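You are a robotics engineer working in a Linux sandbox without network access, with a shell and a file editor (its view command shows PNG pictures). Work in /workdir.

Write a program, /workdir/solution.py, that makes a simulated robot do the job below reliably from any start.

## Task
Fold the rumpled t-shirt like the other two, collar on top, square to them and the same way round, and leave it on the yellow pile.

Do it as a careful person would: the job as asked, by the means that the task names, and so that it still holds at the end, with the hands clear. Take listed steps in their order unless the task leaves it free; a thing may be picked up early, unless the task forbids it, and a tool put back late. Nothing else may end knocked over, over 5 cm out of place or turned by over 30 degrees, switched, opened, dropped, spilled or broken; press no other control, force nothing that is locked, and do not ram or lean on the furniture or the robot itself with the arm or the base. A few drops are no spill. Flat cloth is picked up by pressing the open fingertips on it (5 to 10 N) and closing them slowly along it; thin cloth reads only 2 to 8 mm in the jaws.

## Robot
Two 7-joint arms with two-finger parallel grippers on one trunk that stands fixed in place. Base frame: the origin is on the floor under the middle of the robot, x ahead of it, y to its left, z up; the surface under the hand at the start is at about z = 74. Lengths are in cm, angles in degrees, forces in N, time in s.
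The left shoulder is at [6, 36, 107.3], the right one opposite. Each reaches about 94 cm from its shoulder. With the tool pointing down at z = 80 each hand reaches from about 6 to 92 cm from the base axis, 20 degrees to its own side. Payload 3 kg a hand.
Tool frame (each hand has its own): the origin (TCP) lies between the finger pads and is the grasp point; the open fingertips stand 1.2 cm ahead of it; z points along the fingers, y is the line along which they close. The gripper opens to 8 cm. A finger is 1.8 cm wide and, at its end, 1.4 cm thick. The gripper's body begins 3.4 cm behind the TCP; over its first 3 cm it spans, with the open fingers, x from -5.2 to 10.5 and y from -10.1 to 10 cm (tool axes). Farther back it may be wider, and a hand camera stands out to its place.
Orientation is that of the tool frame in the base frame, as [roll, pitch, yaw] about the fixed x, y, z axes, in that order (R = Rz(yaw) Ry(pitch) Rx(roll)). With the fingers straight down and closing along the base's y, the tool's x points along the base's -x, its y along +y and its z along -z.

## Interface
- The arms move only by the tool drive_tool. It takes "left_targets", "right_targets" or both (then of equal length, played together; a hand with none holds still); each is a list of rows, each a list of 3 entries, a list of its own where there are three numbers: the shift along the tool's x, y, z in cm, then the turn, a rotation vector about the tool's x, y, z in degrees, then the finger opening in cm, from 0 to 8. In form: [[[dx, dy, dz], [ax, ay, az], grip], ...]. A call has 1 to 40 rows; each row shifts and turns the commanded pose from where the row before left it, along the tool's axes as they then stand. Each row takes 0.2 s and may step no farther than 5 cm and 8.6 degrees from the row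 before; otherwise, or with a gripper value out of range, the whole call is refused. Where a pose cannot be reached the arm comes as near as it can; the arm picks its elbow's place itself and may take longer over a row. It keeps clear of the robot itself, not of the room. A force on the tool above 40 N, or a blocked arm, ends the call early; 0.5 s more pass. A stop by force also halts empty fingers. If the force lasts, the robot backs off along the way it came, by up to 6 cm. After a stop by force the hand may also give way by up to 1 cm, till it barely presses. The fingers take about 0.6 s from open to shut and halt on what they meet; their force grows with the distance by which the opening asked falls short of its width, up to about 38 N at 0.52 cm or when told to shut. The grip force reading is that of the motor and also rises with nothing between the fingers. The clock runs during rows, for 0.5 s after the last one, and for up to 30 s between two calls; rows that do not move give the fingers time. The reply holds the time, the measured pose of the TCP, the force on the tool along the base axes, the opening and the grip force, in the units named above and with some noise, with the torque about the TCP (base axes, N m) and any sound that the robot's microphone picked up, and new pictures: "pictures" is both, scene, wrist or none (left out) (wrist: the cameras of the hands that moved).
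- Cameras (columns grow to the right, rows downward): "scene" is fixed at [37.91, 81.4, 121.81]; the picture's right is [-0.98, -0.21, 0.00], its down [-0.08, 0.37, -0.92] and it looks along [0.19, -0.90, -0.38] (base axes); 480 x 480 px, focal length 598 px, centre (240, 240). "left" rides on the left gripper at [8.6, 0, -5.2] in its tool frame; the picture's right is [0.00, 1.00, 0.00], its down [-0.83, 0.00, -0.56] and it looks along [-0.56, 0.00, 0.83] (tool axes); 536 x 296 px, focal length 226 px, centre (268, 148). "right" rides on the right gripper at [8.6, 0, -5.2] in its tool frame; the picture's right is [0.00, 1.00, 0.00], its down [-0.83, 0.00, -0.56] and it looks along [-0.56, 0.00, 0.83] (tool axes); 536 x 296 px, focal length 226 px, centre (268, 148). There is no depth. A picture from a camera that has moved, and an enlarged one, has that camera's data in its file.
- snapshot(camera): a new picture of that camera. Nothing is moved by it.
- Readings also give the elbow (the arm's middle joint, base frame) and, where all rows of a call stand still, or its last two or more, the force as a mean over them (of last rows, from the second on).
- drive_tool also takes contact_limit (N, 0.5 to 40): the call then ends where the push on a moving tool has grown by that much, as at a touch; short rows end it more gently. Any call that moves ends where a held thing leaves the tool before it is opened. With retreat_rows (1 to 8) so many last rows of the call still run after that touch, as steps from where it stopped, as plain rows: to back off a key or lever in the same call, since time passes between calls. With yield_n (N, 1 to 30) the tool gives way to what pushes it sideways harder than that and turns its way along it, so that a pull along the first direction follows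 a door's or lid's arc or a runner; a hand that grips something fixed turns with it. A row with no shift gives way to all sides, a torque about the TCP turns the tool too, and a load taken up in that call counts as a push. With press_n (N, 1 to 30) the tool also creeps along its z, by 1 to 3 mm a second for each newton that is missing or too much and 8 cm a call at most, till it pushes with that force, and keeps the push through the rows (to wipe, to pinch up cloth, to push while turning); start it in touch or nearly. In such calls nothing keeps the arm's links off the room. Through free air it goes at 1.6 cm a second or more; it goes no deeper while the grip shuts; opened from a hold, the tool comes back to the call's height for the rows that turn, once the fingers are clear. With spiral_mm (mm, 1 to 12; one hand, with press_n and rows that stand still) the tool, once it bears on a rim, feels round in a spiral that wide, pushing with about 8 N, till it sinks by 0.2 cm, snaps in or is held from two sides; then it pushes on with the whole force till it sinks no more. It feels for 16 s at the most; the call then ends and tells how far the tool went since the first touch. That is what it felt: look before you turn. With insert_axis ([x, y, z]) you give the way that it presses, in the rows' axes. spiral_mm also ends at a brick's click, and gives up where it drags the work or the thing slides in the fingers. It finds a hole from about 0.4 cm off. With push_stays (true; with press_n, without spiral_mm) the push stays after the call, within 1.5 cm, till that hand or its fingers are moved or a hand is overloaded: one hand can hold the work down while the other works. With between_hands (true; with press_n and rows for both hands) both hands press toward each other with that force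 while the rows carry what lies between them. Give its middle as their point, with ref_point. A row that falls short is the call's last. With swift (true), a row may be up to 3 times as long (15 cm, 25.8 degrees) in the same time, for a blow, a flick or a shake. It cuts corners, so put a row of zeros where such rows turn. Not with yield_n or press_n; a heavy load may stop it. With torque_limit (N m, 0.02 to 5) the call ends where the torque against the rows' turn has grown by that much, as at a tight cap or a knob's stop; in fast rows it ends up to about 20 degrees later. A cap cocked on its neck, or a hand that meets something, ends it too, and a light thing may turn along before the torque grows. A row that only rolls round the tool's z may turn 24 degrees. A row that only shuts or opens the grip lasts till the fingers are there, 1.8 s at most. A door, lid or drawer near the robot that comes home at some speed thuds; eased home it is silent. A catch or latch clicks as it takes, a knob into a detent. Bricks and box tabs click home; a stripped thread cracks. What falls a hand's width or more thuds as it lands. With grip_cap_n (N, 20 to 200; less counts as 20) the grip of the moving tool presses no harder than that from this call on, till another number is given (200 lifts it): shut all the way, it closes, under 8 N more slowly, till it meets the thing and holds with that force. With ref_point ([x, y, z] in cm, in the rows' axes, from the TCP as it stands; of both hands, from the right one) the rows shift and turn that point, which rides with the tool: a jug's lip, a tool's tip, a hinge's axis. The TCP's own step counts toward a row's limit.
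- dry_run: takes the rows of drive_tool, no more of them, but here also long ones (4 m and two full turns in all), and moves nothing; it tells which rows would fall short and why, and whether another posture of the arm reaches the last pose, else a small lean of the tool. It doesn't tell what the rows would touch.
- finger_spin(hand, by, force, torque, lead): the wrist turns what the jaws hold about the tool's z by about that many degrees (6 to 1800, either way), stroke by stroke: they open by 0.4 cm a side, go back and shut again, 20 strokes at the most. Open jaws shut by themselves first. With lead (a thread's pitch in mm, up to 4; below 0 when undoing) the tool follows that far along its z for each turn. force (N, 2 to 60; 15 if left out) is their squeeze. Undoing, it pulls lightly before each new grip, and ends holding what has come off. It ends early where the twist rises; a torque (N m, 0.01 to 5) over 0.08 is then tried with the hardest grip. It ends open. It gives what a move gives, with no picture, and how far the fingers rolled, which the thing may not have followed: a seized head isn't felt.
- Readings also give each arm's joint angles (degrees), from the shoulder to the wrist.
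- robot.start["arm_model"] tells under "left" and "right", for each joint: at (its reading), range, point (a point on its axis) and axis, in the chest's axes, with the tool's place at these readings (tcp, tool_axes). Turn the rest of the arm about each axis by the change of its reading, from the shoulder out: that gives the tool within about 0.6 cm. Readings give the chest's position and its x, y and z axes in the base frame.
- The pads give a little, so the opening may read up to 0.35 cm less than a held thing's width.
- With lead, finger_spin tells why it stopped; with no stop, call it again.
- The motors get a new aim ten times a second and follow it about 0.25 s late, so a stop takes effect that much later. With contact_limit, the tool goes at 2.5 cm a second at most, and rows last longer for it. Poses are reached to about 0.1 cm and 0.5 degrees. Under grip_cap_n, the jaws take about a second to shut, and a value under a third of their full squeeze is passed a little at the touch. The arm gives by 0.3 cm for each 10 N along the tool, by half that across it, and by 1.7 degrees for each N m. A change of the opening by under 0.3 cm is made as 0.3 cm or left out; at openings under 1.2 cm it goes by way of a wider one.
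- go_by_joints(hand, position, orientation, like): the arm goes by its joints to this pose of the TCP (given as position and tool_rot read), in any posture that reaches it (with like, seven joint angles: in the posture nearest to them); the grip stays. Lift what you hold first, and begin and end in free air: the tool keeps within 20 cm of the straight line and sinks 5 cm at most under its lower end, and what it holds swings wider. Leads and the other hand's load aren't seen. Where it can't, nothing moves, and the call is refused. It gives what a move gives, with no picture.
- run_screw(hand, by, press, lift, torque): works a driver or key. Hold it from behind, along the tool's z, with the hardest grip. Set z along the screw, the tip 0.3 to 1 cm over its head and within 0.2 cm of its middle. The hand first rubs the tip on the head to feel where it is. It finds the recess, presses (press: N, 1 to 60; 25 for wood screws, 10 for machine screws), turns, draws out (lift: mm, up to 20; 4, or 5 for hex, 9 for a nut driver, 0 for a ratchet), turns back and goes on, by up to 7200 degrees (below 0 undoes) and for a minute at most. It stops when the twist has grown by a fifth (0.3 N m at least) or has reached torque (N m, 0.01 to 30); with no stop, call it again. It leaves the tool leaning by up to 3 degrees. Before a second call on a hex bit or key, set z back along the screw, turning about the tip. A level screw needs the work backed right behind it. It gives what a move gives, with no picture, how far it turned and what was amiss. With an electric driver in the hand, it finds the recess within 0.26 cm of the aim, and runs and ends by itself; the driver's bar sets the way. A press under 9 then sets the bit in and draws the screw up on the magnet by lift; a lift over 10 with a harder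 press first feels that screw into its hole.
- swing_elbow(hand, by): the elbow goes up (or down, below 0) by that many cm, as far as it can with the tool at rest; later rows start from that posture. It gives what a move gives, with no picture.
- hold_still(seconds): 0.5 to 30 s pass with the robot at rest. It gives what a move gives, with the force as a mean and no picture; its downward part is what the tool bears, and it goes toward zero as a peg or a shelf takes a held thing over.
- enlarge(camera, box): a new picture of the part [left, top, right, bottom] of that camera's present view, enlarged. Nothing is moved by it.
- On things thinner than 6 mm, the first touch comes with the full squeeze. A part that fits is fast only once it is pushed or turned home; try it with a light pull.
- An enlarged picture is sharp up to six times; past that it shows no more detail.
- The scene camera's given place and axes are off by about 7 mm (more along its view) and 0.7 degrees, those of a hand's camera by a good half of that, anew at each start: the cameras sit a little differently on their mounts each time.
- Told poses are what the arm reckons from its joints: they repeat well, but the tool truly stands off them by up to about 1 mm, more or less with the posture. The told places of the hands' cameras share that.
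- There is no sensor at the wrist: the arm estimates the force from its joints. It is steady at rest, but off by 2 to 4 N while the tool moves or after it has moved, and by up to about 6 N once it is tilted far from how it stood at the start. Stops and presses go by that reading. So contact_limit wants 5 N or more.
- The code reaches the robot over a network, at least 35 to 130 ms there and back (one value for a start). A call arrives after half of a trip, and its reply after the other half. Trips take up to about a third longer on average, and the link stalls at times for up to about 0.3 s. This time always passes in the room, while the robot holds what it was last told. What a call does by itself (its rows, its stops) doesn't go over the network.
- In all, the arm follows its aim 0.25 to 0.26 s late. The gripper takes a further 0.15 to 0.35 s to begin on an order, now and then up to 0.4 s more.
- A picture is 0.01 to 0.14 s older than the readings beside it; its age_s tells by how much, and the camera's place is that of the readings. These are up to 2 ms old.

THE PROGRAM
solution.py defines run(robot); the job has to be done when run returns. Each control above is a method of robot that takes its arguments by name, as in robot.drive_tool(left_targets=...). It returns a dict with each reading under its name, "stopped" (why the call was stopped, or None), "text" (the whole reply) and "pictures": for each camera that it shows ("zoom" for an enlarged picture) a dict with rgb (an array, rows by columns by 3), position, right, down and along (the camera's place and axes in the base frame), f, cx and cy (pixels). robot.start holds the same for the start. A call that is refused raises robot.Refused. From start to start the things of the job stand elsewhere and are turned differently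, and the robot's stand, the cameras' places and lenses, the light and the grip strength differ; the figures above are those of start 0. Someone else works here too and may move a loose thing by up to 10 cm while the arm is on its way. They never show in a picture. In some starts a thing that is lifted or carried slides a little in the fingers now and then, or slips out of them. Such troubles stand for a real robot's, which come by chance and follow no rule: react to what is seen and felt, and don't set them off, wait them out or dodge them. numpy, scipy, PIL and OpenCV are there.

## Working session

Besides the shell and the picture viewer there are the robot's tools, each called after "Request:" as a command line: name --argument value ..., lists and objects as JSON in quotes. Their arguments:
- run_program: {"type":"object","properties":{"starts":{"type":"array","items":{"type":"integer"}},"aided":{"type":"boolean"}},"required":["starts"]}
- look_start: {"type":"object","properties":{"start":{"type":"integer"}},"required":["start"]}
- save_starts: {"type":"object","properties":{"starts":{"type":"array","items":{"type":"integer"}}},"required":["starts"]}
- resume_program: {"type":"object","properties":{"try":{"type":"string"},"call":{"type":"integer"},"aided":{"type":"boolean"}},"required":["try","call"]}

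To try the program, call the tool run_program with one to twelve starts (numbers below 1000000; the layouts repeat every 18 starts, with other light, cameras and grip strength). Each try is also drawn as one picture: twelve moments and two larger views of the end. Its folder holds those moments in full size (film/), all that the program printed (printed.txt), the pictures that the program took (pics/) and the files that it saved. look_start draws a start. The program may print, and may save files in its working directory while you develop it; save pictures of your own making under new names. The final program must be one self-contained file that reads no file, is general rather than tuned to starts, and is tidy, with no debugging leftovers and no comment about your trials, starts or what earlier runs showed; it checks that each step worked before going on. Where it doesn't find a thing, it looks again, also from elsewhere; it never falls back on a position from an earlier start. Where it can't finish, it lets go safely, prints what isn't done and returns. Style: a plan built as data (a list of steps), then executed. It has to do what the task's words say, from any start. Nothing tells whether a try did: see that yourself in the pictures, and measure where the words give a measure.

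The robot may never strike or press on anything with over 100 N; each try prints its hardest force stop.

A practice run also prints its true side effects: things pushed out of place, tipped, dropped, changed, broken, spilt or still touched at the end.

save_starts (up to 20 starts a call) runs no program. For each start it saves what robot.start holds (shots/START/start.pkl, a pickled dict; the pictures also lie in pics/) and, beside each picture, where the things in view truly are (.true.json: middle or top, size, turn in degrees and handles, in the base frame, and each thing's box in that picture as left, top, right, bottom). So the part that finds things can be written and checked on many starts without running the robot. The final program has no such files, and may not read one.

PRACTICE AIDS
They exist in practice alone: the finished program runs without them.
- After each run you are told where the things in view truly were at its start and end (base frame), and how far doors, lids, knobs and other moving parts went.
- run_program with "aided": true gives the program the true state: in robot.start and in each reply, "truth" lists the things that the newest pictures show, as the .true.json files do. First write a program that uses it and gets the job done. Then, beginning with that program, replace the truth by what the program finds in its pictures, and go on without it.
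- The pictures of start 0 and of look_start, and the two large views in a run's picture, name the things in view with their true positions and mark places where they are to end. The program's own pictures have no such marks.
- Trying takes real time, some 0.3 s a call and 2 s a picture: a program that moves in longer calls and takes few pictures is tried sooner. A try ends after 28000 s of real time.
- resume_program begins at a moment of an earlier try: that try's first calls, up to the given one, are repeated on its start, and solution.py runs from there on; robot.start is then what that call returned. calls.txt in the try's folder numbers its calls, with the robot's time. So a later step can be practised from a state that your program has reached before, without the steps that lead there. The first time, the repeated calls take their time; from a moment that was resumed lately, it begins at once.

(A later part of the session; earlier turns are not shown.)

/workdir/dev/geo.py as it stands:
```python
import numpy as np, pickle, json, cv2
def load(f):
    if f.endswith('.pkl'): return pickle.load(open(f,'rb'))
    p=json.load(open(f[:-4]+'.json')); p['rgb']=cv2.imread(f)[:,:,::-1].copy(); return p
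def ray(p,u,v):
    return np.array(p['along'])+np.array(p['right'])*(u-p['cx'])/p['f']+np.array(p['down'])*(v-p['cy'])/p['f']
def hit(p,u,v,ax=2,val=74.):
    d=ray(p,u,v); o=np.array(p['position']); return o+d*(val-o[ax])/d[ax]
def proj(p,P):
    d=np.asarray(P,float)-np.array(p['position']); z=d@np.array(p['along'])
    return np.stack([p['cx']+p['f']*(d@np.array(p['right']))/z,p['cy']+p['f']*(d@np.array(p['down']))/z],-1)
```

Request:
run_program --starts '[200,201,202,203,204,205,206,207,208,209,210,211]' --aided false

```text
start 200: the program ran to its end; ended at 293 s after 170 calls; force stops 0; side effects: none; picture: runs/043_start200/film.png
truly, at the start (base frame, cm): yellow pile top [64.1, -37.7, 78.0], turned -59.0 degrees; yellow t-shirt middle [70.8, 23.4, 76.2], its own corners (two of the hem, then the upper outer ends) [[75.8, 25.9, 74.3], [70.4, 22.8, 74.2], [67.3, 29.5, 74.1], [75.6, 12.1, 74.2]], the middle of its top edge [66.3, 19.8, 74.2], 22% lying open; yellow pile middle [64.0, -38.4, 77.1], turned -57.0 degrees; folded yellow t-shirt middle [64.5, -37.8, 75.0], turned -60.0 degrees
truly, at the end (base frame, cm): yellow pile top [64.1, -37.7, 78.0], turned -59.0 degrees; yellow t-shirt middle [62.9, -38.5, 79.8], its own corners (two of the hem, then the upper outer ends) [[63.4, -28.6, 78.8], [71.3, -38.4, 78.3], [66.5, -34.0, 79.1], [68.1, -38.9, 79.5]], the middle of its top edge [74.0, -31.5, 77.3], 30% lying open; yellow pile middle [64.0, -38.4, 77.1], turned -57.0 degrees; folded yellow t-shirt middle [64.5, -37.8, 75.0], turned -60.0 degrees
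The shirt lies folded on the pile.

start 201: the program ran to its end; ended at 363 s after 197 calls; force stops 0; side effects: none; picture: runs/043_start201/film.png
truly, at the start (base frame, cm): yellow pile top [57.1, -65.8, 78.0], turned -65.0 degrees; yellow t-shirt middle [67.7, -5.4, 76.2], its own corners (two of the hem, then the upper outer ends) [[72.1, -2.0, 74.3], [67.4, -6.1, 74.2], [63.2, -0.1, 74.1], [74.5, -15.7, 74.1]], the middle of its top edge [64.0, -9.8, 74.2], 22% lying open; yellow pile middle [56.9, -66.5, 77.1], turned -63.0 degrees; folded yellow t-shirt middle [57.5, -66.0, 75.0], turned -66.0 degrees
truly, at the end (base frame, cm): yellow pile top [57.9, -65.0, 78.0], turned -64.0 degrees; yellow t-shirt middle [56.2, -66.7, 79.8], its own corners (two of the hem, then the upper outer ends) [[60.7, -58.9, 78.3], [63.3, -67.3, 78.5], [61.5, -63.8, 80.5], [60.3, -67.7, 78.7]], the middle of its top edge [67.3, -61.3, 78.3], 28% lying open; yellow pile middle [57.7, -65.7, 77.1], turned -62.0 degrees; folded yellow t-shirt middle [58.5, -66.0, 75.0], turned -63.0 degrees
The shirt lies folded on the pile.

start 202: the program ran to its end; ended at 696 s after 399 calls; force stops 0; side effects: none; picture: runs/043_start202/film.png
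truly, at the start (base frame, cm): yellow pile top [60.9, -35.5, 78.0], turned -63.0 degrees; yellow t-shirt middle [74.3, 27.4, 76.2], its own corners (two of the hem, then the upper outer ends) [[79.3, 29.7, 74.3], [73.9, 26.8, 74.2], [70.9, 33.5, 74.1], [78.9, 15.9, 74.1]], the middle of its top edge [69.8, 23.8, 74.2], 22% lying open; yellow pile middle [60.7, -36.2, 77.1], turned -61.0 degrees; folded yellow t-shirt middle [61.3, -35.7, 75.0], turned -64.0 degrees
truly, at the end (base frame, cm): yellow pile top [60.9, -35.5, 78.0], turned -63.0 degrees; yellow t-shirt middle [58.1, -37.5, 79.7], its own corners (two of the hem, then the upper outer ends) [[61.9, -26.1, 78.4], [67.4, -38.6, 78.6], [65.2, -37.8, 80.1], [60.5, -36.4, 78.8]], the middle of its top edge [68.4, -31.8, 78.3], 28% lying open; yellow pile middle [60.7, -36.2, 77.1], turned -61.0 degrees; folded yellow t-shirt middle [61.3, -35.7, 75.0], turned -64.0 degrees
Could not lay it flat, face down: the shirt offers no good hold.
Could not check how it lies: the shirt does not lie square on the pile.
Could not lay it flat, face down: the left hand does not hold the shirt.
The shirt lies folded on the pile.

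start 203: the program ran to its end; ended at 421 s after 265 calls; force stops 0; side effects: none; picture: runs/043_start203/film.png
truly, at the start (base frame, cm): yellow pile top [51.8, -33.4, 78.0], turned -86.0 degrees; yellow t-shirt middle [64.2, 20.5, 76.2], its own corners (two of the hem, then the upper outer ends) [[69.6, 21.8, 74.3], [63.7, 20.0, 74.2], [62.2, 27.2, 74.1], [66.4, 8.3, 74.2]], the middle of its top edge [59.0, 17.9, 74.2], 22% lying open; yellow pile middle [51.3, -33.9, 77.1], turned -85.0 degrees; folded yellow t-shirt middle [52.5, -33.1, 75.0], turned -87.0 degrees
truly, at the end (base frame, cm): yellow pile top [51.8, -33.4, 78.0], turned -86.0 degrees; yellow t-shirt middle [49.0, -34.0, 79.8], its own corners (two of the hem, then the upper outer ends) [[54.1, -29.0, 79.0], [54.4, -40.0, 79.0], [54.7, -31.7, 79.9], [51.0, -31.0, 78.7]], the middle of its top edge [62.0, -33.2, 78.4], 30% lying open; yellow pile middle [51.3, -33.9, 77.1], turned -84.0 degrees; folded yellow t-shirt middle [52.5, -33.1, 75.0], turned -87.0 degrees
Could not lay it flat, face down: the shirt offers no good hold.
Could not lay it flat, face down: the shirt offers no good hold.
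The shirt lies folded on the pile.

start 204: the program ran to its end; ended at 1004 s after 592 calls; force stops 0; side effects: none; picture: runs/043_start204/film.png
truly, at the start (base frame, cm): yellow pile top [58.0, -18.0, 78.0], turned -107.0 degrees; yellow t-shirt middle [73.0, 36.0, 76.2], its own corners (two of the hem, then the upper outer ends) [[78.3, 37.9, 74.3], [72.6, 35.5, 74.2], [70.3, 42.5, 74.1], [76.3, 24.2, 74.1]], the middle of its top edge [68.1, 33.0, 74.2], 22% lying open; yellow pile middle [57.4, -18.3, 77.1], turned -106.0 degrees; folded yellow t-shirt middle [58.4, -18.2, 75.0], turned -109.0 degrees
truly, at the end (base frame, cm): yellow pile top [58.0, -18.0, 78.0], turned -107.0 degrees; yellow t-shirt middle [55.8, -18.2, 79.7], its own corners (two of the hem, then the upper outer ends) [[62.9, -16.3, 78.3], [62.0, -26.5, 78.6], [61.0, -15.4, 80.9], [60.2, -20.3, 78.8]], the middle of its top edge [67.4, -22.1, 78.3], 28% lying open; yellow pile middle [57.4, -18.3, 77.1], turned -106.0 degrees; folded yellow t-shirt middle [58.4, -18.2, 75.0], turned -109.0 degrees
Could not check how it lies: the shirt does not lie square on the pile.
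Could not check how it lies: the shirt does not lie square on the pile.
Could not spread the shirt: a move did not arrive: out of reach.
The shirt lies folded on the pile.

start 205: the program ran to its end; ended at 1333 s after 760 calls; force stops 0; side effects: none; picture: runs/043_start205/film.png
truly, at the start (base frame, cm): yellow pile top [61.6, -19.3, 78.0], turned -67.0 degrees; yellow t-shirt middle [74.5, 48.4, 76.2], its own corners (two of the hem, then the upper outer ends) [[79.4, 51.0, 74.3], [74.1, 47.8, 74.2], [70.9, 54.5, 74.1], [79.4, 37.1, 74.1]], the middle of its top edge [70.1, 44.7, 74.2], 22% lying open; yellow pile middle [61.3, -20.0, 77.1], turned -66.0 degrees; folded yellow t-shirt middle [62.1, -19.3, 75.0], turned -69.0 degrees
truly, at the end (base frame, cm): yellow pile top [61.6, -19.3, 78.0], turned -67.0 degrees; yellow t-shirt middle [59.3, -20.3, 79.5], its own corners (two of the hem, then the upper outer ends) [[64.7, -11.1, 78.8], [67.7, -26.8, 78.3], [61.6, -17.7, 78.7], [64.4, -13.8, 80.0]], the middle of its top edge [70.2, -16.5, 78.3], 30% lying open; yellow pile middle [61.3, -20.0, 77.1], turned -66.0 degrees; folded yellow t-shirt middle [62.1, -19.3, 75.0], turned -69.0 degrees
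Could not lay it flat, face down: the shirt offers no good hold.
Could not check how it lies: the shirt does not lie square on the pile.
Could not check how it lies: the shirt does not lie square on the pile.
Could not lay it flat, face down: the shirt offers no good hold.
Could not check how it lies: the shirt does not lie square on the pile.
The shirt lies folded on the pile.

start 206: the program ran to its end; ended at 305 s after 175 calls; force stops 0; side effects: none; picture: runs/043_start206/film.png
truly, at the start (base frame, cm): yellow pile top [63.7, -21.2, 78.0], turned -82.0 degrees; yellow t-shirt middle [78.3, 34.7, 76.2], its own corners (two of the hem, then the upper outer ends) [[82.3, 38.5, 74.3], [78.1, 34.0, 74.2], [73.2, 39.5, 74.1], [86.2, 25.3, 74.2]], the middle of its top edge [75.1, 29.9, 74.2], 22% lying open; yellow pile middle [63.2, -21.7, 77.1], turned -80.0 degrees; folded yellow t-shirt middle [64.3, -20.6, 75.0], turned -83.0 degrees
truly, at the end (base frame, cm): yellow pile top [63.7, -21.2, 78.0], turned -82.0 degrees; yellow t-shirt middle [61.8, -21.7, 79.8], its own corners (two of the hem, then the upper outer ends) [[67.6, -16.0, 78.3], [69.9, -26.0, 78.3], [67.7, -22.2, 78.5], [67.8, -19.6, 79.8]], the middle of its top edge [73.7, -20.1, 78.3], 28% lying open; yellow pile middle [63.2, -21.7, 77.1], turned -80.0 degrees; folded yellow t-shirt middle [64.3, -20.6, 75.0], turned -83.0 degrees
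The shirt lies folded on the pile.

start 207: the program ran to its end; ended at 453 s after 258 calls; force stops 0; side effects: none; picture: runs/043_start207/film.png
truly, at the start (base frame, cm): yellow pile top [66.2, -30.8, 78.0], turned -87.0 degrees; yellow t-shirt middle [76.0, 33.1, 76.2], its own corners (two of the hem, then the upper outer ends) [[81.3, 34.7, 74.3], [75.5, 32.6, 74.2], [73.6, 39.7, 74.1], [78.7, 21.1, 74.2]], the middle of its top edge [70.9, 30.3, 74.2], 22% lying open; yellow pile middle [65.7, -31.3, 77.1], turned -85.0 degrees; folded yellow t-shirt middle [66.9, -30.6, 75.0], turned -88.0 degrees
truly, at the end (base frame, cm): yellow pile top [66.0, -30.5, 78.0], turned -86.0 degrees; yellow t-shirt middle [63.8, -31.1, 79.8], its own corners (two of the hem, then the upper outer ends) [[71.7, -27.0, 79.0], [69.8, -34.9, 78.6], [70.2, -34.4, 78.4], [67.1, -32.0, 79.3]], the middle of its top edge [76.4, -30.1, 78.4], 28% lying open; yellow pile middle [65.5, -31.0, 77.1], turned -85.0 degrees; folded yellow t-shirt middle [66.6, -30.9, 75.0], turned -86.0 degrees
Could not lay it flat, face down: the shirt offers no good hold.
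The shirt lies folded on the pile.

start 208: the program ran to its end; ended at 298 s after 175 calls; force stops 0; side effects: none; picture: runs/043_start208/film.png
truly, at the start (base frame, cm): yellow pile top [58.1, -43.2, 78.0], turned -87.0 degrees; yellow t-shirt middle [67.7, 16.2, 76.2], its own corners (two of the hem, then the upper outer ends) [[73.3, 16.4, 74.3], [67.1, 15.8, 74.2], [67.0, 23.2, 74.1], [67.4, 3.9, 74.2]], the middle of its top edge [62.1, 14.7, 74.2], 22% lying open; yellow pile middle [57.6, -43.7, 77.1], turned -86.0 degrees; folded yellow t-shirt middle [58.8, -43.0, 75.0], turned -89.0 degrees
truly, at the end (base frame, cm): yellow pile top [58.3, -42.7, 78.0], turned -85.0 degrees; yellow t-shirt middle [56.1, -43.5, 79.9], its own corners (two of the hem, then the upper outer ends) [[61.7, -37.8, 78.9], [61.5, -48.2, 79.0], [61.6, -46.0, 78.4], [61.4, -43.4, 78.3]], the middle of its top edge [69.2, -42.3, 78.4], 31% lying open; yellow pile middle [57.8, -43.2, 77.1], turned -83.0 degrees; folded yellow t-shirt middle [58.9, -43.1, 75.0], turned -85.0 degrees
The shirt lies folded on the pile.

start 209: the program ran to its end; ended at 407 s after 232 calls; force stops 0; side effects: none; picture: runs/043_start209/film.png
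truly, at the start (base frame, cm): yellow pile top [67.1, -28.3, 78.0], turned -70.0 degrees; yellow t-shirt middle [81.7, 33.7, 76.2], its own corners (two of the hem, then the upper outer ends) [[86.7, 36.1, 74.3], [81.3, 33.1, 74.2], [78.3, 39.8, 74.1], [86.3, 22.2, 74.1]], the middle of its top edge [77.2, 30.0, 74.2], 22% lying open; yellow pile middle [66.8, -28.9, 77.1], turned -68.0 degrees; folded yellow t-shirt middle [67.6, -28.1, 75.0], turned -71.0 degrees
truly, at the end (base frame, cm): yellow pile top [67.1, -28.3, 78.0], turned -70.0 degrees; yellow t-shirt middle [65.7, -29.7, 79.6], its own corners (two of the hem, then the upper outer ends) [[69.2, -22.0, 78.4], [75.2, -32.4, 78.6], [73.5, -29.8, 80.0], [70.6, -26.1, 80.2]], the middle of its top edge [76.7, -24.6, 78.3], 31% lying open; yellow pile middle [66.8, -28.9, 77.1], turned -68.0 degrees; folded yellow t-shirt middle [67.6, -28.1, 75.0], turned -71.0 degrees
Could not lay it flat, face down: the shirt offers no good hold.
Could not fold it in half: the right hand does not hold the shirt.
The shirt lies folded on the pile.

start 210: the program ran to its end; ended at 245 s after 142 calls; force stops 0; side effects: none; picture: runs/043_start210/film.png
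truly, at the start (base frame, cm): yellow pile top [51.6, -31.2, 78.0], turned -84.0 degrees; yellow t-shirt middle [71.5, 33.3, 76.2], its own corners (two of the hem, then the upper outer ends) [[76.1, 36.4, 74.3], [71.1, 32.7, 74.2], [67.3, 39.0, 74.1], [77.5, 22.6, 74.2]], the middle of its top edge [67.4, 29.2, 74.2], 22% lying open; yellow pile middle [51.1, -31.8, 77.1], turned -83.0 degrees; folded yellow t-shirt middle [52.3, -30.8, 75.0], turned -86.0 degrees
truly, at the end (base frame, cm): yellow pile top [51.6, -31.2, 78.0], turned -84.0 degrees; yellow t-shirt middle [48.6, -31.6, 79.9], its own corners (two of the hem, then the upper outer ends) [[55.4, -25.7, 78.8], [57.0, -36.1, 78.5], [53.0, -30.5, 81.0], [52.3, -32.7, 78.9]], the middle of its top edge [60.9, -30.8, 78.3], 28% lying open; yellow pile middle [51.1, -31.8, 77.1], turned -83.0 degrees; folded yellow t-shirt middle [52.3, -30.8, 75.0], turned -86.0 degrees
The shirt lies folded on the pile.

start 211: the program ran to its end; ended at 255 s after 154 calls; force stops 0; side effects: none; picture: runs/043_start211/film.png
truly, at the start (base frame, cm): yellow pile top [55.9, -35.1, 78.0], turned -87.0 degrees; yellow t-shirt middle [73.8, 32.0, 76.2], its own corners (two of the hem, then the upper outer ends) [[78.5, 35.0, 74.3], [73.4, 31.4, 74.2], [69.7, 37.7, 74.1], [79.7, 21.2, 74.2]], the middle of its top edge [69.7, 27.9, 74.2], 22% lying open; yellow pile middle [55.4, -35.6, 77.1], turned -86.0 degrees; folded yellow t-shirt middle [56.7, -34.9, 75.0], turned -88.0 degrees
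truly, at the end (base frame, cm): yellow pile top [55.9, -35.1, 78.0], turned -87.0 degrees; yellow t-shirt middle [53.2, -35.8, 79.9], its own corners (two of the hem, then the upper outer ends) [[59.0, -26.7, 78.6], [59.5, -40.6, 78.4], [57.4, -32.2, 81.0], [59.6, -33.4, 79.3]], the middle of its top edge [66.6, -36.0, 78.3], 31% lying open; yellow pile middle [55.4, -35.6, 77.1], turned -86.0 degrees; folded yellow t-shirt middle [56.7, -34.9, 75.0], turned -88.0 degrees
Could not fold it in half: the right hand does not hold the shirt.
The shirt lies folded on the pile.
```

```bash
cd /workdir; ls runs/043_start200 runs/043_start200/film; ls runs/043_start200/pics | tail -5; cat dev/ends.py; cat dev/load.py
```

```text
runs/043_start200:
calls.txt
film
film.png
pics
printed.txt
solution.py

runs/043_start200/film:
00_0s.png
01_18s.png
02_36s.png
03_61s.png
04_78s.png
05_97s.png
06_117s.png
07_143s.png
08_168s.png
09_211s.png
10_253s.png
11_293s.png
186_right.png
202_right.json
202_right.png
204_right.json
204_right.png
# ends.py RUN : strip, half-folded packet and end state of each start, with true measures
exec(open('/workdir/dev/load.py').read()); ims=[]
for d in sorted(glob.glob(f'/workdir/runs/{sys.argv[1]}_*'),key=lambda d:int(d.split('start')[1])):
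    r=os.path.basename(d); L=open(d+'/log.txt').read().split('\n'); row={}; step=''; tops=[]
    if sys.argv[2:] and r.split('start')[1] not in sys.argv[2:]: continue
    for l in L:
        if l.startswith('STEP'): step=l[5:16]
        m=re.match(r'SHOW #(\d+)',l)
        if m: row[step]=int(m[1])
    if 'check the s' not in row: continue
    for k,z in (('lay it flat',74.4),('check the w',74.8),('check the s',75.5),('check how i',79.5)):
        if k not in row: ims.append(np.zeros((10,10,3),np.uint8)); continue
        p=P(r,row[k]); t=tshirt(p); c=np.array(t['corners'])[:,:2].mean(0)
        if z<75: c=vec(t['neck'][0]+12,t['neck'][1])
        if z>79: pl=[q for q in p['truth'] if q['name']=='yellow pile' and 'centre' in q][0]; c=vec(pl['centre'][:2])
        ims.append(label(topdown(p,centre=c,r=16 if z>74.5 else 24,cell=.1 if z>74.5 else .15,z=z,marks=z>79),'s%s #%d top %.1f'%(r.split('start')[1],row[k],t['top_z'])))
    if 'check how i' not in row: continue
    F=Frame(pl['centre'][:2],pl['yaw']+90)
    q=F.local(np.array(t['corners'])[:,:2]); q=q[np.lexsort((q[:,1]>0,q[:,0]>0))]
    print(r[4:],'corners',q.round(1).tolist(),'neck',F.local(t['neck'][:2]),'hem',F.local(np.array(t['own_corners'])[:2,:2]).round(1).tolist(),'top',t['top_z'])
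tile(ims,4 if len(ims)<=20 else 8)
import sys,glob,json,re,os,pickle
sys.path.insert(0,'/workdir/dev')
import geo
from PIL import Image
for _f in sorted(glob.glob(os.environ.get('SRC','/workdir/src/*.py'))): exec(compile(open(_f).read(),_f,'exec'))
np.set_printoptions(precision=1,suppress=True,linewidth=200)
def pics(run): return sorted(f for f in glob.glob(f'/workdir/runs/{run}/pics/*.png') if '/000_' not in f)
def V(f): return View(geo.load(f))
def up(im): return np.ascontiguousarray(np.clip(im,0,255).astype(np.uint8)[::-1,::-1])
def tile(ims,cols,out='/workdir/view/m.png'):
    h=max(i.shape[0] for i in ims); w=max(i.shape[1] for i in ims); rows=(len(ims)+cols-1)//cols
    W=np.zeros((rows*(h+2),cols*(w+2),3),np.uint8)
    for k,i in enumerate(ims): W[k//cols*(h+2):k//cols*(h+2)+i.shape[0],k%cols*(w+2):k%cols*(w+2)+i.shape[1]]=i
    Image.fromarray(W).save(out)
def label(im,t):
    cv2.putText(im,str(t),(3,14),cv2.FONT_HERSHEY_SIMPLEX,.45,(255,0,0),1,cv2.LINE_AA); return im
def P(run,n=None):
    fs=sorted(glob.glob(f'/workdir/runs/{run}/p[0-9]*.pkl'))
    if n is None: return fs
    return pickle.load(open(fs[n] if n<0 else glob.glob(f'/workdir/runs/{run}/p{n:03d}_*.pkl')[0],'rb'))
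def tshirt(p):
    for t in p.get('truth') or []:
        if 'own_corners' in t: return t
def topdown(p,centre=None,r=32,cell=.17,z=74.4,marks=True):
    t=tshirt(p)
    if centre is None: centre=vec(t['centre'][:2])
    g=Grid(centre-r,centre+r,cell); rgb,seen=View(p).rectify(g.xy,z); im=np.clip(rgb,0,255).astype(np.uint8)
    if t and marks:
        for q,c in zip(t['own_corners']+[t['neck']],[(255,0,0),(255,0,0),(0,0,255),(0,0,255),(0,160,0)]):
            i=g.index(vec(q[:2])); cv2.circle(im,(int(i[1]),int(i[0])),3,c,-1)
    return up(im)
def mkjob(run,n=None):
    j=Job.__new__(Job); f=sorted(glob.glob(f'/workdir/runs/{run}/job*.pkl')); f=f[0] if n is None else [g for g in f if g.endswith('%03d.pkl'%n)][0]
    j.__dict__.update({k: (Frame(*v[1:]) if isinstance(v, tuple) and isinstance(v[0], str) else v) for k, v in pickle.load(open(f,'rb')).items()})
    if isinstance(j.pile,tuple): j.pile,j.pile_size=Frame(j.pile[0],wrap(2*bearing(j.pile[2]))/2),j.pile[1][::-1]
    return j
def canvas(p,c,r=32,cell=.17,z=74.4):
    G=Grid(c-r,c+r,cell); return G,np.clip(View(p).rectify(G.xy,z)[0],0,255).astype(np.uint8)
def dots(im,G,pts,col=(0,0,255),r=0):
    for q in G.index(np.array(pts).reshape(-1,2)): cv2.circle(im,(int(round(q[1])),int(round(q[0]))),r,col,-1)
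# layout: near, right, left, pile x, y, collar direction
LAY={0:(30,-86,44.6,51.5,-29.6,-31),1:(30.2,-76.6,54.2,55,-22.1,29),2:(34.8,-90,40.2,64,-38.4,33),3:(35.6,-120,9.8,56.5,-65.6,24),4:(39.6,-88,45,60.7,-36.2,28),5:(26.4,-90.6,39.4,51.3,-34,5),
6:(30,-77,53.8,57.4,-18.3,-16),7:(35.2,-71,59,61.3,-20,24),8:(40.4,-81,49,63.2,-21.7,10),9:(40.4,-86,43.8,65.7,-31.3,5),10:(29.6,-93,35.2,57.6,-43.6,4),11:(45.2,-81,49.4,66.8,-29,22),
12:(30,-86,50,51.6,-31.2,6),13:(32,-88,46,55.9,-35.1,3),14:(24.8,-77,54.6,48,-18.6,21),15:(45.6,-91,39.4,65.5,-33.6,-8),16:(30,-91,39.8,48.5,-40.6,23),17:(45,-88,42,67.1,-31.2,4)}

_N=[0]; PAR={}; QUIET=[0]
def log(*a):
    if not QUIET[0]: print(*[("%.2f" % x if isinstance(x, float) else x) for x in a])
```

View /workdir/runs/043_start200/film.png

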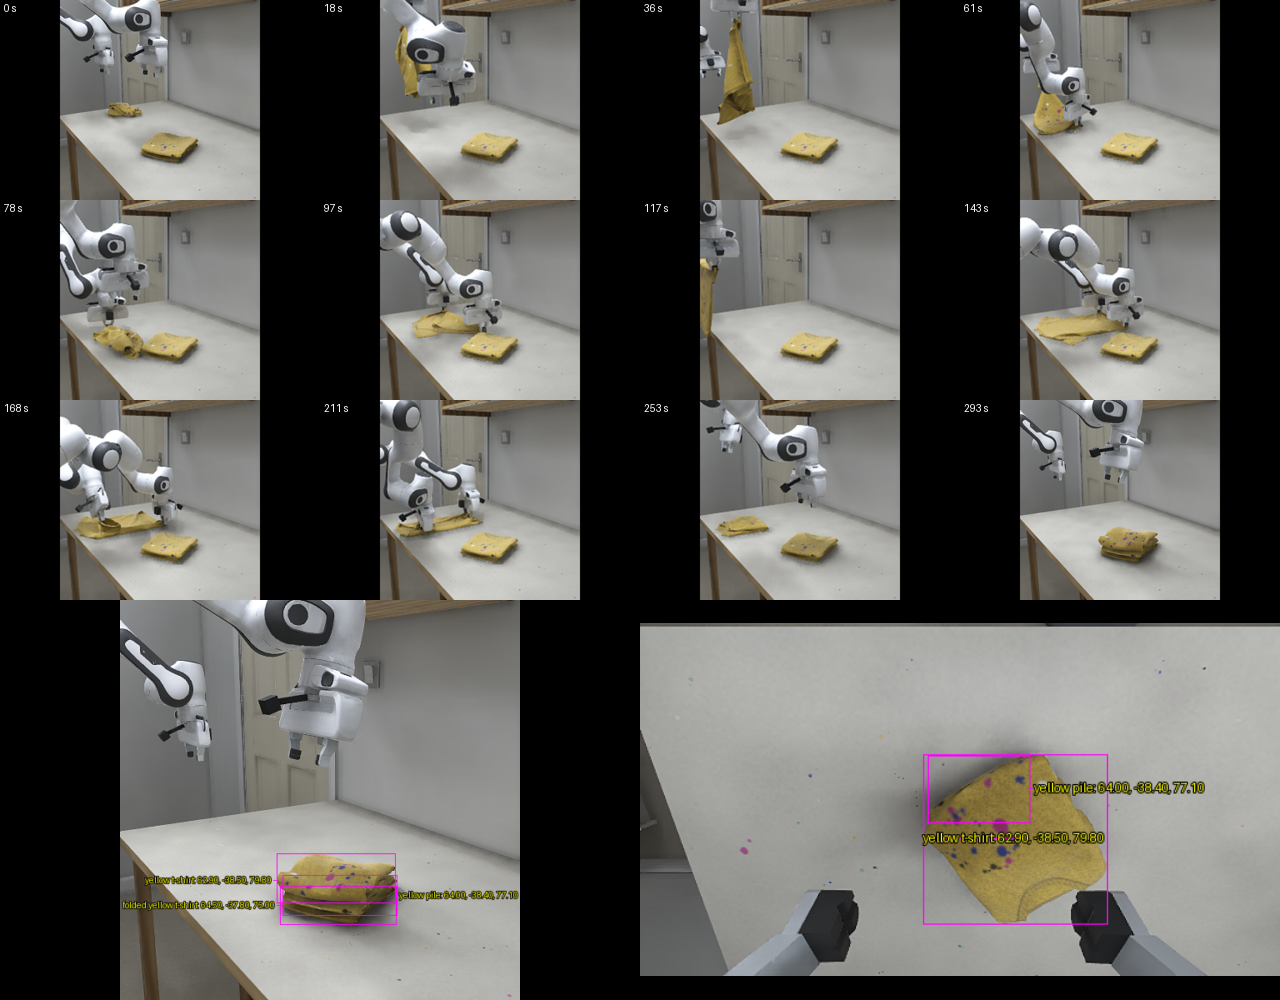

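```bash
cd /workdir && sed -n 420,900p solution.py
```

```text
    drops, shifts = np.meshgrid(np.arange(5, grip[2] - TABLE + 3, 0.25), np.arange(-14, 14, 0.25), indexing="ij")
    pixels = np.float32(view.project(grip + shifts[..., None] * sideways - drops[..., None] * vec(0, 0, 1)))
    rgb = cv2.remap(view.rgb, pixels[..., 0], pixels[..., 1], cv2.INTER_LINEAR)
    labels, count = ndimage.label(cloth_mask(rgb, rgb.sum(2) > 0))
    if not count:
        raise Setback("the shirt does not hang from the hand")
    return float(drops[labels == 1 + np.argmax(np.bincount(labels.ravel())[1:])].max())


def find_collar(views, frame, height):
    """The lowest point of the seam round a neck at the far end of a frame, in that frame; None if there is no such seam."""
    grid = Grid((-18, -16), (18, 16), 0.15)
    lows = Grid((-1, -6), (9, 6), 0.15).xy.reshape(-1, 1, 2)
    arc = vec(1, 0) - np.array([heading(angle) for angle in np.linspace(-65, 65, 40)])
    scores = []
    for view in views:
        rgb, seen = view.rectify(frame.world(grid.xy), TABLE + height)
        light = np.log(rgb[..., :2].mean(2) + 8)
        dark = np.clip((cv2.GaussianBlur(light, (0, 0), 4) - cv2.GaussianBlur(light, (0, 0), 1.2)) / 0.02, -1, 1)
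        dark *= grid.depth(cloth_mask(rgb, seen)) > 0.7
        scores += [grid.sample(dark, lows + radius * arc).mean(1) for radius in np.arange(4.6, 7.1, 0.3)]
    scores = np.max(scores, 0)
    return lows[np.argmax(scores), 0] if scores.max() > 0.68 else None


def top_height(views, frame):
    """The height at which two views of the print in the middle of a frame agree best."""
    places, heights = frame.world(Grid((-8, -6), (3, 6), 0.15).xy), np.arange(1, 12, 0.25)
    colours = [[yellowness(view.rectify(places, TABLE + z)[0]).ravel() for view in views] for z in heights]
    return heights[np.argmax([np.corrcoef(pair)[0, 1] for pair in colours])]


# ---------------------------------------------------------------- the shape of a t-shirt

# Half of the flat outline, as (distance from the hem, distance from the middle line):
# hem corner, armpit, the two ends of the cuff, shoulder, neck and nape.
HALF = np.array([[0, 16.1], [28.2, 15.0], [23.6, 20.0], [31.2, 25.4], [38.8, 14.6], [42.3, 5.3], [41.2, 0]])
NECK, NAPE = HALF[-2:]
MIDDLE = vec(22, 0)
MIRROR = vec(1, -1)
PATTERN = np.vstack([HALF, HALF[-2::-1] * MIRROR])
PATTERN_GRID = Grid((-20, -45), (65, 45), 0.25)
PATTERN_DEPTH = PATTERN_GRID.depth(PATTERN_GRID.fill(PATTERN))


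def densely(polygon, step=1.0):
    """Points along a closed polygon."""
    ends = np.roll(polygon, -1, 0)
    return np.vstack([np.linspace(a, b, int(np.ceil(norm(b - a) / step)), endpoint=False) for a, b in zip(polygon, ends)])


class Shape:
    """The pattern as it lies on the table: placed in a frame, the part to the right of a crease folded over."""

    def __init__(self, values):
        self.frame = Frame(values[:2], values[2])
        angle, offset = values[3:] if len(values) > 3 else (0, -80)
        self.crease = Frame(MIDDLE + heading(angle + 90) * offset, angle)

    def world(self, points):
        local = self.crease.local(points)
        return self.frame.world(self.crease.world(np.stack([local[..., 0], np.abs(local[..., 1])], -1)))

    def way(self, direction, flap):
        """Where a direction in one part of the pattern points on the table."""
        return (direction @ self.crease.axes.T * MIRROR ** flap) @ self.crease.axes @ self.frame.axes

    def flap(self, point):
        """0 for a point of the pattern that lies in the larger part, 1 for one that is folded over."""
        return int(self.crease.local(point)[1] < 0)

    def layers(self, points):
        """How deep points of the table lie within each of the two parts."""
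        local = self.crease.local(self.frame.local(points))
        return np.array([np.minimum(PATTERN_GRID.sample(PATTERN_DEPTH, self.crease.world(local * flip)), local[..., 1])
                         for flip in (1, MIRROR)])


def flat_guesses(grid, mask):
    """The places where the flat pattern overlaps best with a mask."""
    cells = Grid(grid.xy[mask].mean(0) - 48, grid.xy[mask].mean(0) + 48, 1.5)
    seen = np.float32(grid.sample(np.pad(mask[1:-1, 1:-1], 1).astype(float), cells.xy)) - 0.3
    patch = Grid((-36, -36), (36.1, 36.1), cells.cell)
    found = []
    for angle in range(0, 360, 6):
        turned = Frame((0, 0), angle)
        shape = np.float32(patch.fill(turned.world(PATTERN - MIDDLE)))
        _, score, _, (column, row) = cv2.minMaxLoc(cv2.matchTemplate(seen, shape, cv2.TM_CCORR))
        found.append((score / shape.sum(), vec(cells.xy[row, column] + 36 - turned.world(MIDDLE), angle)))
    return best_apart(found, 2, 3)


def folded_guesses(grid, mask, edge):
    """The creases along a straight side of a mask whose folded shapes overlap best with it."""
    cells = Grid((-60, 0), (60, 55), 1.5)
    inner = PATTERN_GRID.xy[::4, ::4][PATTERN_DEPTH[::4, ::4] > 0]
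    middle = edge.local(grid.xy[mask])[:, 0].mean()
    seen = grid.sample(np.pad(mask[1:-1, 1:-1], 1).astype(float), edge.world(cells.xy + vec(middle, 0) + 0.75)) > 0.5
    found = []
    for angle in range(0, 360, 4):
        turned = Frame(MIDDLE, angle).local(inner)
        for offset in np.arange(*np.percentile(turned[:, 1], [4, 52]), 1.5):
            shape = np.zeros(cells.shape, bool)
            shape[tuple(cells.index(np.c_[turned[:, 0], np.abs(turned[:, 1] - offset)]).astype(int).T)] = True
            shift = int(round(np.nonzero(shape)[0].mean() - np.nonzero(seen)[0].mean()))
            shape = np.roll(shape, -shift, 0)
            crease = Frame(MIDDLE + heading(angle + 90) * offset, angle)
            origin = edge.world(crease.local((0, 0)) + vec(middle - shift * cells.cell, 0))
            found.append(((shape & seen).sum() / (shape | seen).sum(), vec(origin, edge.angle - angle, angle, offset)))
    return best_apart(found, 3, 4)


def best_apart(found, index, count):
    """The best of some scored guesses whose angles differ."""
    chosen = []
    for _, guess in sorted(found, key=lambda f: -f[0]):
        if len(chosen) < count and all(abs(wrap(guess[index] - other[index])) > 15 for other in chosen):
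            chosen.append(guess)
    return chosen


def straight_sides(outline):
    """Frames along the longest straight sides of an outline, with the inside to their left."""
    hull = cv2.approxPolyDP(cv2.convexHull(np.float32(outline)), 1.2, True)[:, 0]
    sides = []
    for a, b in sorted(zip(hull, np.roll(hull, -1, 0)), key=lambda side: -norm(side[1] - side[0]))[:3]:
        if norm(b - a) > 24:
            inward = Frame(a, bearing(b - a)).local(outline)[:, 1].mean() > 0
            sides.append(Frame(a, bearing(b - a)) if inward else Frame(b, bearing(a - b)))
    return sides


def fit_shape(sight, guesses):
    """The shape that fits best, starting from some guesses; its match is the share of the outline that it explains."""
    grid, outline, rim = sight.grid, sight.outline[::4], densely(PATTERN)

    def misfit(values):
        shape = Shape(values)
        return np.r_[shape.layers(outline).max(0), np.minimum(grid.sample(sight.room, shape.world(rim)), 0)]

    fits = [optimize.least_squares(misfit, guess, loss="cauchy", f_scale=0.6, max_nfev=25, x_scale=[1, 1, 2, 2, 1][:len(guess)])
            for guess in guesses]
    best = min(fits, key=lambda fit: fit.cost)
    shape = Shape(best.x)
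    shape.match = float(np.mean(np.abs(best.fun[:len(outline)]) < 1.0))
    return shape


def find_shape(sight):
    """How the shirt lies: flat, or else folded over once."""
    flat = fit_shape(sight, flat_guesses(sight.grid, sight.mask))
    guesses = [guess for side in straight_sides(sight.outline) for guess in folded_guesses(sight.grid, sight.mask, side)]
    if flat.match > 0.72 or not guesses:
        return flat
    return max(flat, fit_shape(sight, guesses), key=lambda shape: shape.match)


def find_hem(sight):
    """The flat shape that ends at the hem, if the outline has a square end as wide as a shirt's body; else None."""
    points, found = sight.grid.xy[::2, ::2][sight.mask[::2, ::2]], []
    for angle in range(0, 360, 2):
        turned = Frame((0, 0), angle)
        u, v = turned.local(points).T
        end = np.percentile(u, 0.5)
        beside = v[u < end + 17]
        right, left = np.percentile(beside, [0.5, 99.5])
        if 26.5 < left - right < 35 and u.max() - end > 27:
            fill = len(beside) * (2 * sight.grid.cell) ** 2 / (17 * (left - right))
            found.append((fill, *turned.world((end, (left + right) / 2)), angle))
    return Shape(max(found)[1:]) if found and max(found)[0] > 0.9 else None


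def is_face_up(sight, shape):
    """Whether the print shows on the body of the shirt."""
    u, v = np.moveaxis(shape.frame.local(sight.grid.xy), -1, 0)
    score = yellowness(sight.rgb)[(np.abs(u - 16) < 9) & (np.abs(v) < 10) & (sight.depths > 2)]
    return bool((score < np.median(score) * 0.6).sum() * sight.grid.cell ** 2 > 1.0)


def edge_agrees(sight, shape, points, tolerance=1.3):
    """The share of these points of the pattern's edge that lie on the outline, of those in view."""
    places = shape.world(points)
    places = places[sight.in_view(places)]
    return float(np.mean(np.abs(sight.depth(places)) < tolerance)) if len(places) else 1.0


def collar_tips(view, frame):
    """The two ends of the collar of a shirt that lies flat in a frame, in that frame."""
    grid = Grid((33, -13), (48, 13), 0.1)
    points = grid.xy[grid.blobs(cloth_mask(*view.rectify(frame.world(grid.xy), TABLE + 0.3)), 0)[0]]
    return np.array([points[np.argmax(points @ (1, 0.15 * side))] for side in (1, -1)])


def is_flat(sight, shape):
    """Whether the body lies spread out, with something of both sleeves beside it."""
    rim = densely(PATTERN)
    hem, flanks = rim[rim[:, 0] < 0.1], rim[(rim[:, 0] > 0.1) & (rim[:, 0] < 21)]
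    top = rim[(rim[:, 0] > 38) & (np.abs(rim[:, 1]) < 12)]
    u, v = shape.frame.local(sight.points).T
    sleeves = [np.sum((u > 18) & (v * side > 16.5)) * sight.grid.cell ** 2 for side in (1, -1)]
    agreement = [edge_agrees(sight, shape, part, slack) for part, slack in ((hem, 1.5), (flanks, 1.3), (top, 2.0))]
    return min(agreement) > 0.8 and min(sleeves) > 3


# ---------------------------------------------------------------- where to hold the shirt

# Pairs of points of the pattern from which it hangs flat: (direction that then points up, first holds, second holds).
ALONG_TOP = np.array([[30.8, 22.3], [32.3, 20.4], [33.8, 18.5], [35.0, 16.9], [36.2, 15.2], [37.2, 13.4], [37.9, 11.8],
                      [38.5, 10.2], [39.1, 8.6], [39.7, 7.0]])
ON_SLEEVE = np.array([[30.8, 22.3], [33.8, 18.5], [26.2, 19.8]])
HEM_HOLD = vec(1.2, 14.1)
CORNER_HOLD = vec(2.0, 14.7)
BY_SIDE = [(vec(0, side), ON_SLEEVE * (1, side), [CORNER_HOLD * (1, side)]) for side in (1, -1)]
BY_SHOULDERS = [(vec(1, 0), ALONG_TOP, ALONG_TOP * MIRROR)]
JAWS = 3.6   # opening of the fingers for a pinch


class Holds:
    """Two points of the pattern, one for each hand, and where they lie on the table."""

    def __init__(self, shape, up, left, right):
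        self.up = up
        self.sideways = across(up) * np.sign((left - right) @ across(up))
        self.points = {"left": left, "right": right}
        self.places = {h: shape.world(p) for h, p in self.points.items()}
        self.yaws = {h: bearing(shape.way(-self.sideways * SIDE[h], shape.flap(p))) for h, p in self.points.items()}
        self.ways = {h: shape.way(-up, shape.flap(p)) for h, p in self.points.items()}
        self.turn = wrap(bearing(self.places["left"] - self.places["right"]) - 90)

    def within_reach(self):
        return (abs(self.turn) < 104 and norm(self.places["left"] - self.places["right"]) > 19
                and all(pinching(h, self.places[h], self.yaws[h])[1] < 0.3 for h in HANDS))


def lies_free(sight, shape, point, up):
    """Whether the fingers find one flat piece of the shirt, and no other, at a point near the pattern's edge."""
    fingers = shape.world(point + np.outer(np.linspace(-0.6, 0.6, 5) * JAWS, up))
    rim = densely(PATTERN)
    return (abs(shape.crease.local(point)[1]) > 3.5 and sight.in_view(fingers).all()
            and shape.layers(fingers)[1 - shape.flap(point)].max() < -0.3 and sight.depth(fingers[2])[0] > 0.3
            and edge_agrees(sight, shape, rim[np.linalg.norm(rim - point, axis=1) < 3.5], 1.6) > 0.6)


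def free_holds(sight, shape, pairs):
    """The holds of these pairs that can be taken, the best first."""
    found = []
    for up, *lists in pairs:
        firsts, seconds = ([(rank, p) for rank, p in enumerate(points) if lies_free(sight, shape, p, up)] for points in lists)
        for (rank, first), (other_rank, second) in itertools.product(firsts, seconds):
            for holds in (Holds(shape, up, first, second), Holds(shape, up, second, first)):
                if holds.within_reach():
                    found.append((rank + other_rank + abs(holds.turn) / 20, holds))
    return [holds for _, holds in sorted(found, key=lambda f: f[0])]


def hem_holds(sight, shape):
    """The holds at the corners of the hem that can be taken, as its outline shows them."""
    u, v = shape.frame.local(sight.points).T
    points = []
    for side in (1, -1):
        beside = side * (np.max(side * v[u < 5]) - 2.0)
        points.append(vec(u[np.abs(v - beside) < 0.5].min() + HEM_HOLD[0], beside))
    if not sight.in_view(shape.world(np.array(points) - vec(1.4, 0))).all():
        return []
    found = [Holds(shape, vec(-1, 0), *pair) for pair in (points, points[::-1])]
    return sorted((holds for holds in found if holds.within_reach()), key=lambda holds: abs(holds.turn))


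def choose_holds(sight, hem, face_up):
    """The holds for laying the shirt out next, and whether it is to be laid crosswise, as it must to turn it round."""

    def ends_face_down(holds):
        """It does if the left hand holds the wearer's right side."""
        return face_up in (None, holds.sideways[1] > 0)

    by_hem = hem_holds(sight, hem) if hem else []
    for holds in filter(ends_face_down, by_hem):
        return holds, False
    shape = find_shape(sight)
    by_shoulders, by_side = (free_holds(sight, shape, pairs) if shape.match > 0.55 else [] for pairs in (BY_SHOULDERS, BY_SIDE))
    for holds in [*filter(ends_face_down, by_shoulders), *by_side]:
        return holds, False
    for holds in by_hem + by_shoulders:
        return holds, True
    raise Undone("the shirt offers no good hold")


# ---------------------------------------------------------------- the job

PILE_TOP = 4.2     # height of the pile
SPLAY = 9          # hands that work close together lean apart by this angle
WIDE_SPLAY = 15    # the same where the arms come close as well
DIAGONAL = 48.4    # a shirt that hangs longer than this is held by a hem corner and a cuff
CORNER = 2.0       # the shirt is held this far from its sides
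BULGE = 0.65       # a fold stands out this far beyond its line
HIGH_REACH = 88.5  # from a shoulder to the leaning fingers, at the height of the shoulder
LOW_REACH = 86.0   # the same just over the pile
HEADROOM = 29.5    # the fingers rise no higher over the back half of the table


class Job:
    def __init__(self, robot):
        self.arms = Arms(robot)
        self.near = self.right = self.left = None        # edges of the table
        self.pile = self.pile_size = self.collar = None  # frame and size of the pile, and where its collar lies in it
        self.pile_home = None                            # where the pile lay, if it had to be fetched
        self.away = self.free = self.bench = None        # side and span of the free table, and where to fold on it
        self.middle = self.sight = self.shirt = None     # where the shirt is, its last picture, its frame when flat
        self.first = self.half_width = self.line = None  # the side folded first, how far in, the second fold's line
        self.folded = self.length = self.width = None    # far end and size of the folded shirt
        self.was_over_pile = False

    # ---- looking

    def table_view(self, view, height, cell=0.2, around=None, radius=16):
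        """A picture as a map of the table: grid, colours, cloth, and the cells of the table top that are in view."""
        low, high = vec(self.near - 3, self.right + 1), vec(self.near + 68, self.left + 3)
        if around is not None:
            low, high = np.maximum(low, around - radius), np.minimum(high, around + radius)
        grid = Grid(low, high, cell)
        rgb, seen = view.rectify(grid.xy, TABLE + height)
        seen &= (grid.xy[..., 0] > self.near + 0.5) & (grid.xy[..., 1] < self.left - 0.5)
        return grid, rgb, cloth_mask(rgb, seen), seen

    def shirt_in(self, view, height=0.5, **where):
        """The cloth in a picture that is not the pile."""
        grid, rgb, cloth, seen = self.table_view(view, height, **where)
        pile = self.pile.world(corners(self.pile_size + 2.5))
        shade = [view.origin[:2] + (pile - view.origin[:2]) * (view.origin[2] - TABLE - height) / (view.origin[2] - TABLE - z)
                 for z in (0, PILE_TOP)]
        seen &= ~grid.fill(cv2.convexHull(np.float32(np.vstack(shade)))[:, 0])
        blobs = grid.blobs(cloth & seen)
        if not blobs:
            raise Undone("the shirt is not in view")
        return Sight(view, grid, rgb, blobs[0], seen)

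    def pile_distance(self, points):
        return (np.abs(self.pile.local(points)) - self.pile_size / 2).max(-1)

    def survey(self):
        """Finds the edges of the table, the pile and the shirt, from further places if one of them does not show."""
        if self.pile_is_away():
            self.slide_pile(self.pile_home, 30)
        for x, y in ((42, 25), (38, 42), (47, 14)):
            self.withdraw({h: (vec(x, y * SIDE[h], TABLE + 50), tool(0, -18), OPEN) for h in HANDS})
            views = [self.arms.look(h) for h in HANDS]
            if not self.pile:
                self.near, self.right, self.left = table_edges(views)
            (grid, _, left, seen_left), (_, _, right, seen_right) = (self.table_view(view, 3.0, 0.3) for view in views)
            cloth = np.where(seen_left & ((grid.xy[..., 1] > 0) | ~seen_right), left, right)
            bare = self.tell_pile([grid.xy[blob] for blob in grid.blobs(cloth, 200)], grid.cell)
            loose = grid.blobs(cloth & (self.pile_distance(grid.xy) > 3), 80) if self.pile else []
            if loose:
                break
        if not self.pile or not (loose or self.was_over_pile):
            raise Setback("the shirt and the pile were not both seen")
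        self.middle = grid.xy[loose[0]].mean(0) if loose else self.pile.origin
        edge = self.pile.world(corners(self.pile_size))[:, 1]
        self.away = 1 if min(self.left, 45) - edge.max() > edge.min() - max(self.right, -45) else -1
        self.free = (edge.max(), self.left) if self.away > 0 else (self.right, edge.min())
        if loose and bare:
            self.find_pile()
        self.bench = min((Frame((x, y), 180) for x in np.arange(self.near + 33, self.near + 48) for y in np.arange(*self.free)),
                         key=self.awkwardness)

    def tell_pile(self, pieces, cell):
        """Takes a square piece of cloth for the pile, near its former place if it had one; returns whether there is one."""
        for points in pieces:
            frame, size = rectangle(points)
            known = self.pile and norm(frame.origin - self.pile.origin) < 15 and np.abs(size - self.pile_size).max() < 2.5
            if len(points) * cell ** 2 > 0.87 * np.prod(size) and (known or not self.pile):
                self.pile, self.pile_size = frame, size
                return True
        return False

    def look_at_pile(self, height, beside=0):
        """A close picture of the pile, and the places that it covers at that height."""
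        view = self.look_down("right" if self.pile.origin[1] < 0 else "left", self.pile.origin + vec(0, beside), 32)
        grid, _, cloth, _ = self.table_view(view, height, 0.15, self.pile.origin, 28)
        pieces = [grid.xy[blob] for blob in grid.blobs(cloth, 150)]
        if not pieces:
            raise Undone("the pile is not where it was")
        return view, min(pieces, key=lambda points: norm(points.mean(0) - self.pile.origin))

    def find_pile(self):
        """Measures the bare pile; the x of its frame points to the collar."""
        for beside in (0, 0, 6, -6):
            view, points = self.look_at_pile(3.0, beside)
            frame, size = rectangle(points)
            moved, self.pile = norm(frame.origin - self.pile.origin), frame
            for end in (frame, Frame(frame.origin, wrap(frame.angle + 180))):
                collar = find_collar([view], end, 3.2)
                if collar is not None and moved < 4 and np.abs(size - self.pile_size).max() < 2.5:
                    self.pile, self.pile_size, self.collar = end, size, collar
                    return
        raise Undone("the collar of the pile was not seen")

    def awkwardness(self, frame):
        """How badly a place of the flat shirt suits the table, the pile, the room to draw it out and the reach of the arms."""
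        rim = frame.world(densely(PATTERN, 4))
        faults = [0.6 * (self.near + 2 - rim[:, 0].min()), rim[:, 1].max() + 2 - self.left, self.right + 2 - rim[:, 1].min(),
                  4 - self.pile_distance(rim).min(), 74 - frame.origin[0]]
        faults += [norm(frame.world((u, v * SIDE[h])) - shoulder(h)[:2]) - reach
                   for h in HANDS for u, v, reach in ((2.5, -7, 80.0), (31, 23, 81.0))]
        return np.sum(np.maximum(faults, 0) ** 2) + 0.1 * norm(frame.origin - vec(74, 0))

    def spot(self, margin):
        """The y nearest to the robot's middle that has this much free table on both sides."""
        low, high = self.free[0] + margin, self.free[1] - margin
        return float(np.clip(0, low, high)) if low < high else (low + high) / 2

    def aside(self, hand):
        """A way point out of the other hand's way."""
        return vec(61, self.spot(20) + 40 * SIDE[hand], TABLE + 21), tool(), OPEN

    def withdraw(self, goals):
        """Draws the empty hands apart, back and up, and then to {hand: way point}."""
        arms, paths = self.arms, {}
        for hand, goal in goals.items():
            x, y, z = arms.position(hand)
            clear = vec(np.clip(x - 3, 45, 58), y + 10 * SIDE[hand], max(z, TABLE + 22))
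            paths[hand] = [(clear, reaching(hand, clear, arms.rotation(hand)), OPEN), goal] if z < TABLE + 30 else [(None,), goal]
        try:
            arms.travel(**paths)
        except OutOfReach:
            if min(arms.position(h)[2] for h in goals) < TABLE + 15:
                raise
            for hand, (position, rotation, opening) in goals.items():
                arms.go_by_joints(hand, position, rotation)
                arms.go(**{hand: (None, None, opening)})
        arms.unwind()

    def look_down(self, hand, point, height):
        """Takes a picture from over a point of the table."""
        place = vec(min(point[0] - 8, self.near + 18, 52), point[1], TABLE + height)
        self.withdraw({hand: (place, reaching(hand, place, tool(0, -16)), OPEN), OTHER[hand]: self.aside(OTHER[hand])})
        return self.arms.look(hand)

    def overview(self, thickness=0.5, height=47):
        """Looks at the shirt with the hand on whose side it lies."""
        sight = self.shirt_in(self.look_down("left" if self.middle[1] > -5 else "right", self.middle, height), thickness)
        self.middle = sight.points.mean(0)
        return sight

    # ---- holding

    @staticmethod
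    def over(grips, opening, heights):
        """Way points for the open fingers at some heights over {hand: (point, yaw)}; a hand leans away from
        the other one if that is close, or ahead of it."""
        paths = {}
        for hand, (point, yaw) in grips.items():
            lean = 0
            if OTHER[hand] in grips:
                other = grips[OTHER[hand]][0] - point
                lean = WIDE_SPLAY if other[0] > 1.5 * abs(other[1]) else SPLAY * (norm(other) < 20)
            rotation, short = pinching(hand, point, yaw, lean)
            if short > 0.8:
                raise Undone("the shirt lies out of reach")
            paths[hand] = [(*fingers_at(point, height, rotation), opening) for height in heights]
        return paths

    def pinch(self, grips, height=1.5):
        """Pinches the cloth at {hand: (point, yaw)}."""
        self.arms.travel(**self.over(grips, JAWS, height + vec(13, 5, 0)))
        self.close_on_cloth({h: vec(0, 0) for h in grips}, JAWS, height)
        self.tighten(*grips)

    def aim(self, hand, point, way, yaw):
        """A grip on an edge, twisted as far as the reach needs it."""
        twist = min((0, 10, -10, 20, -20, 30, -30), key=lambda twist: max(0, pinching(hand, point + way, yaw + twist)[1]))
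        return point, heading(bearing(way) + twist), yaw + twist

    @staticmethod
    def shortfall(grips):
        return max(pinching(hand, point + way, yaw)[1] for hand, (point, way, yaw) in grips.items())

    def pinch_edges(self, grips, bite, opening=4.0, height=1.5, corner=False, dip=False, spare=0):
        """Pinches up that much cloth at {hand: (point of an edge, way into the cloth, yaw)}, and a spare length more
        if the reach needs it; returns where the cloth is held."""
        arms, edges = self.arms, {}
```

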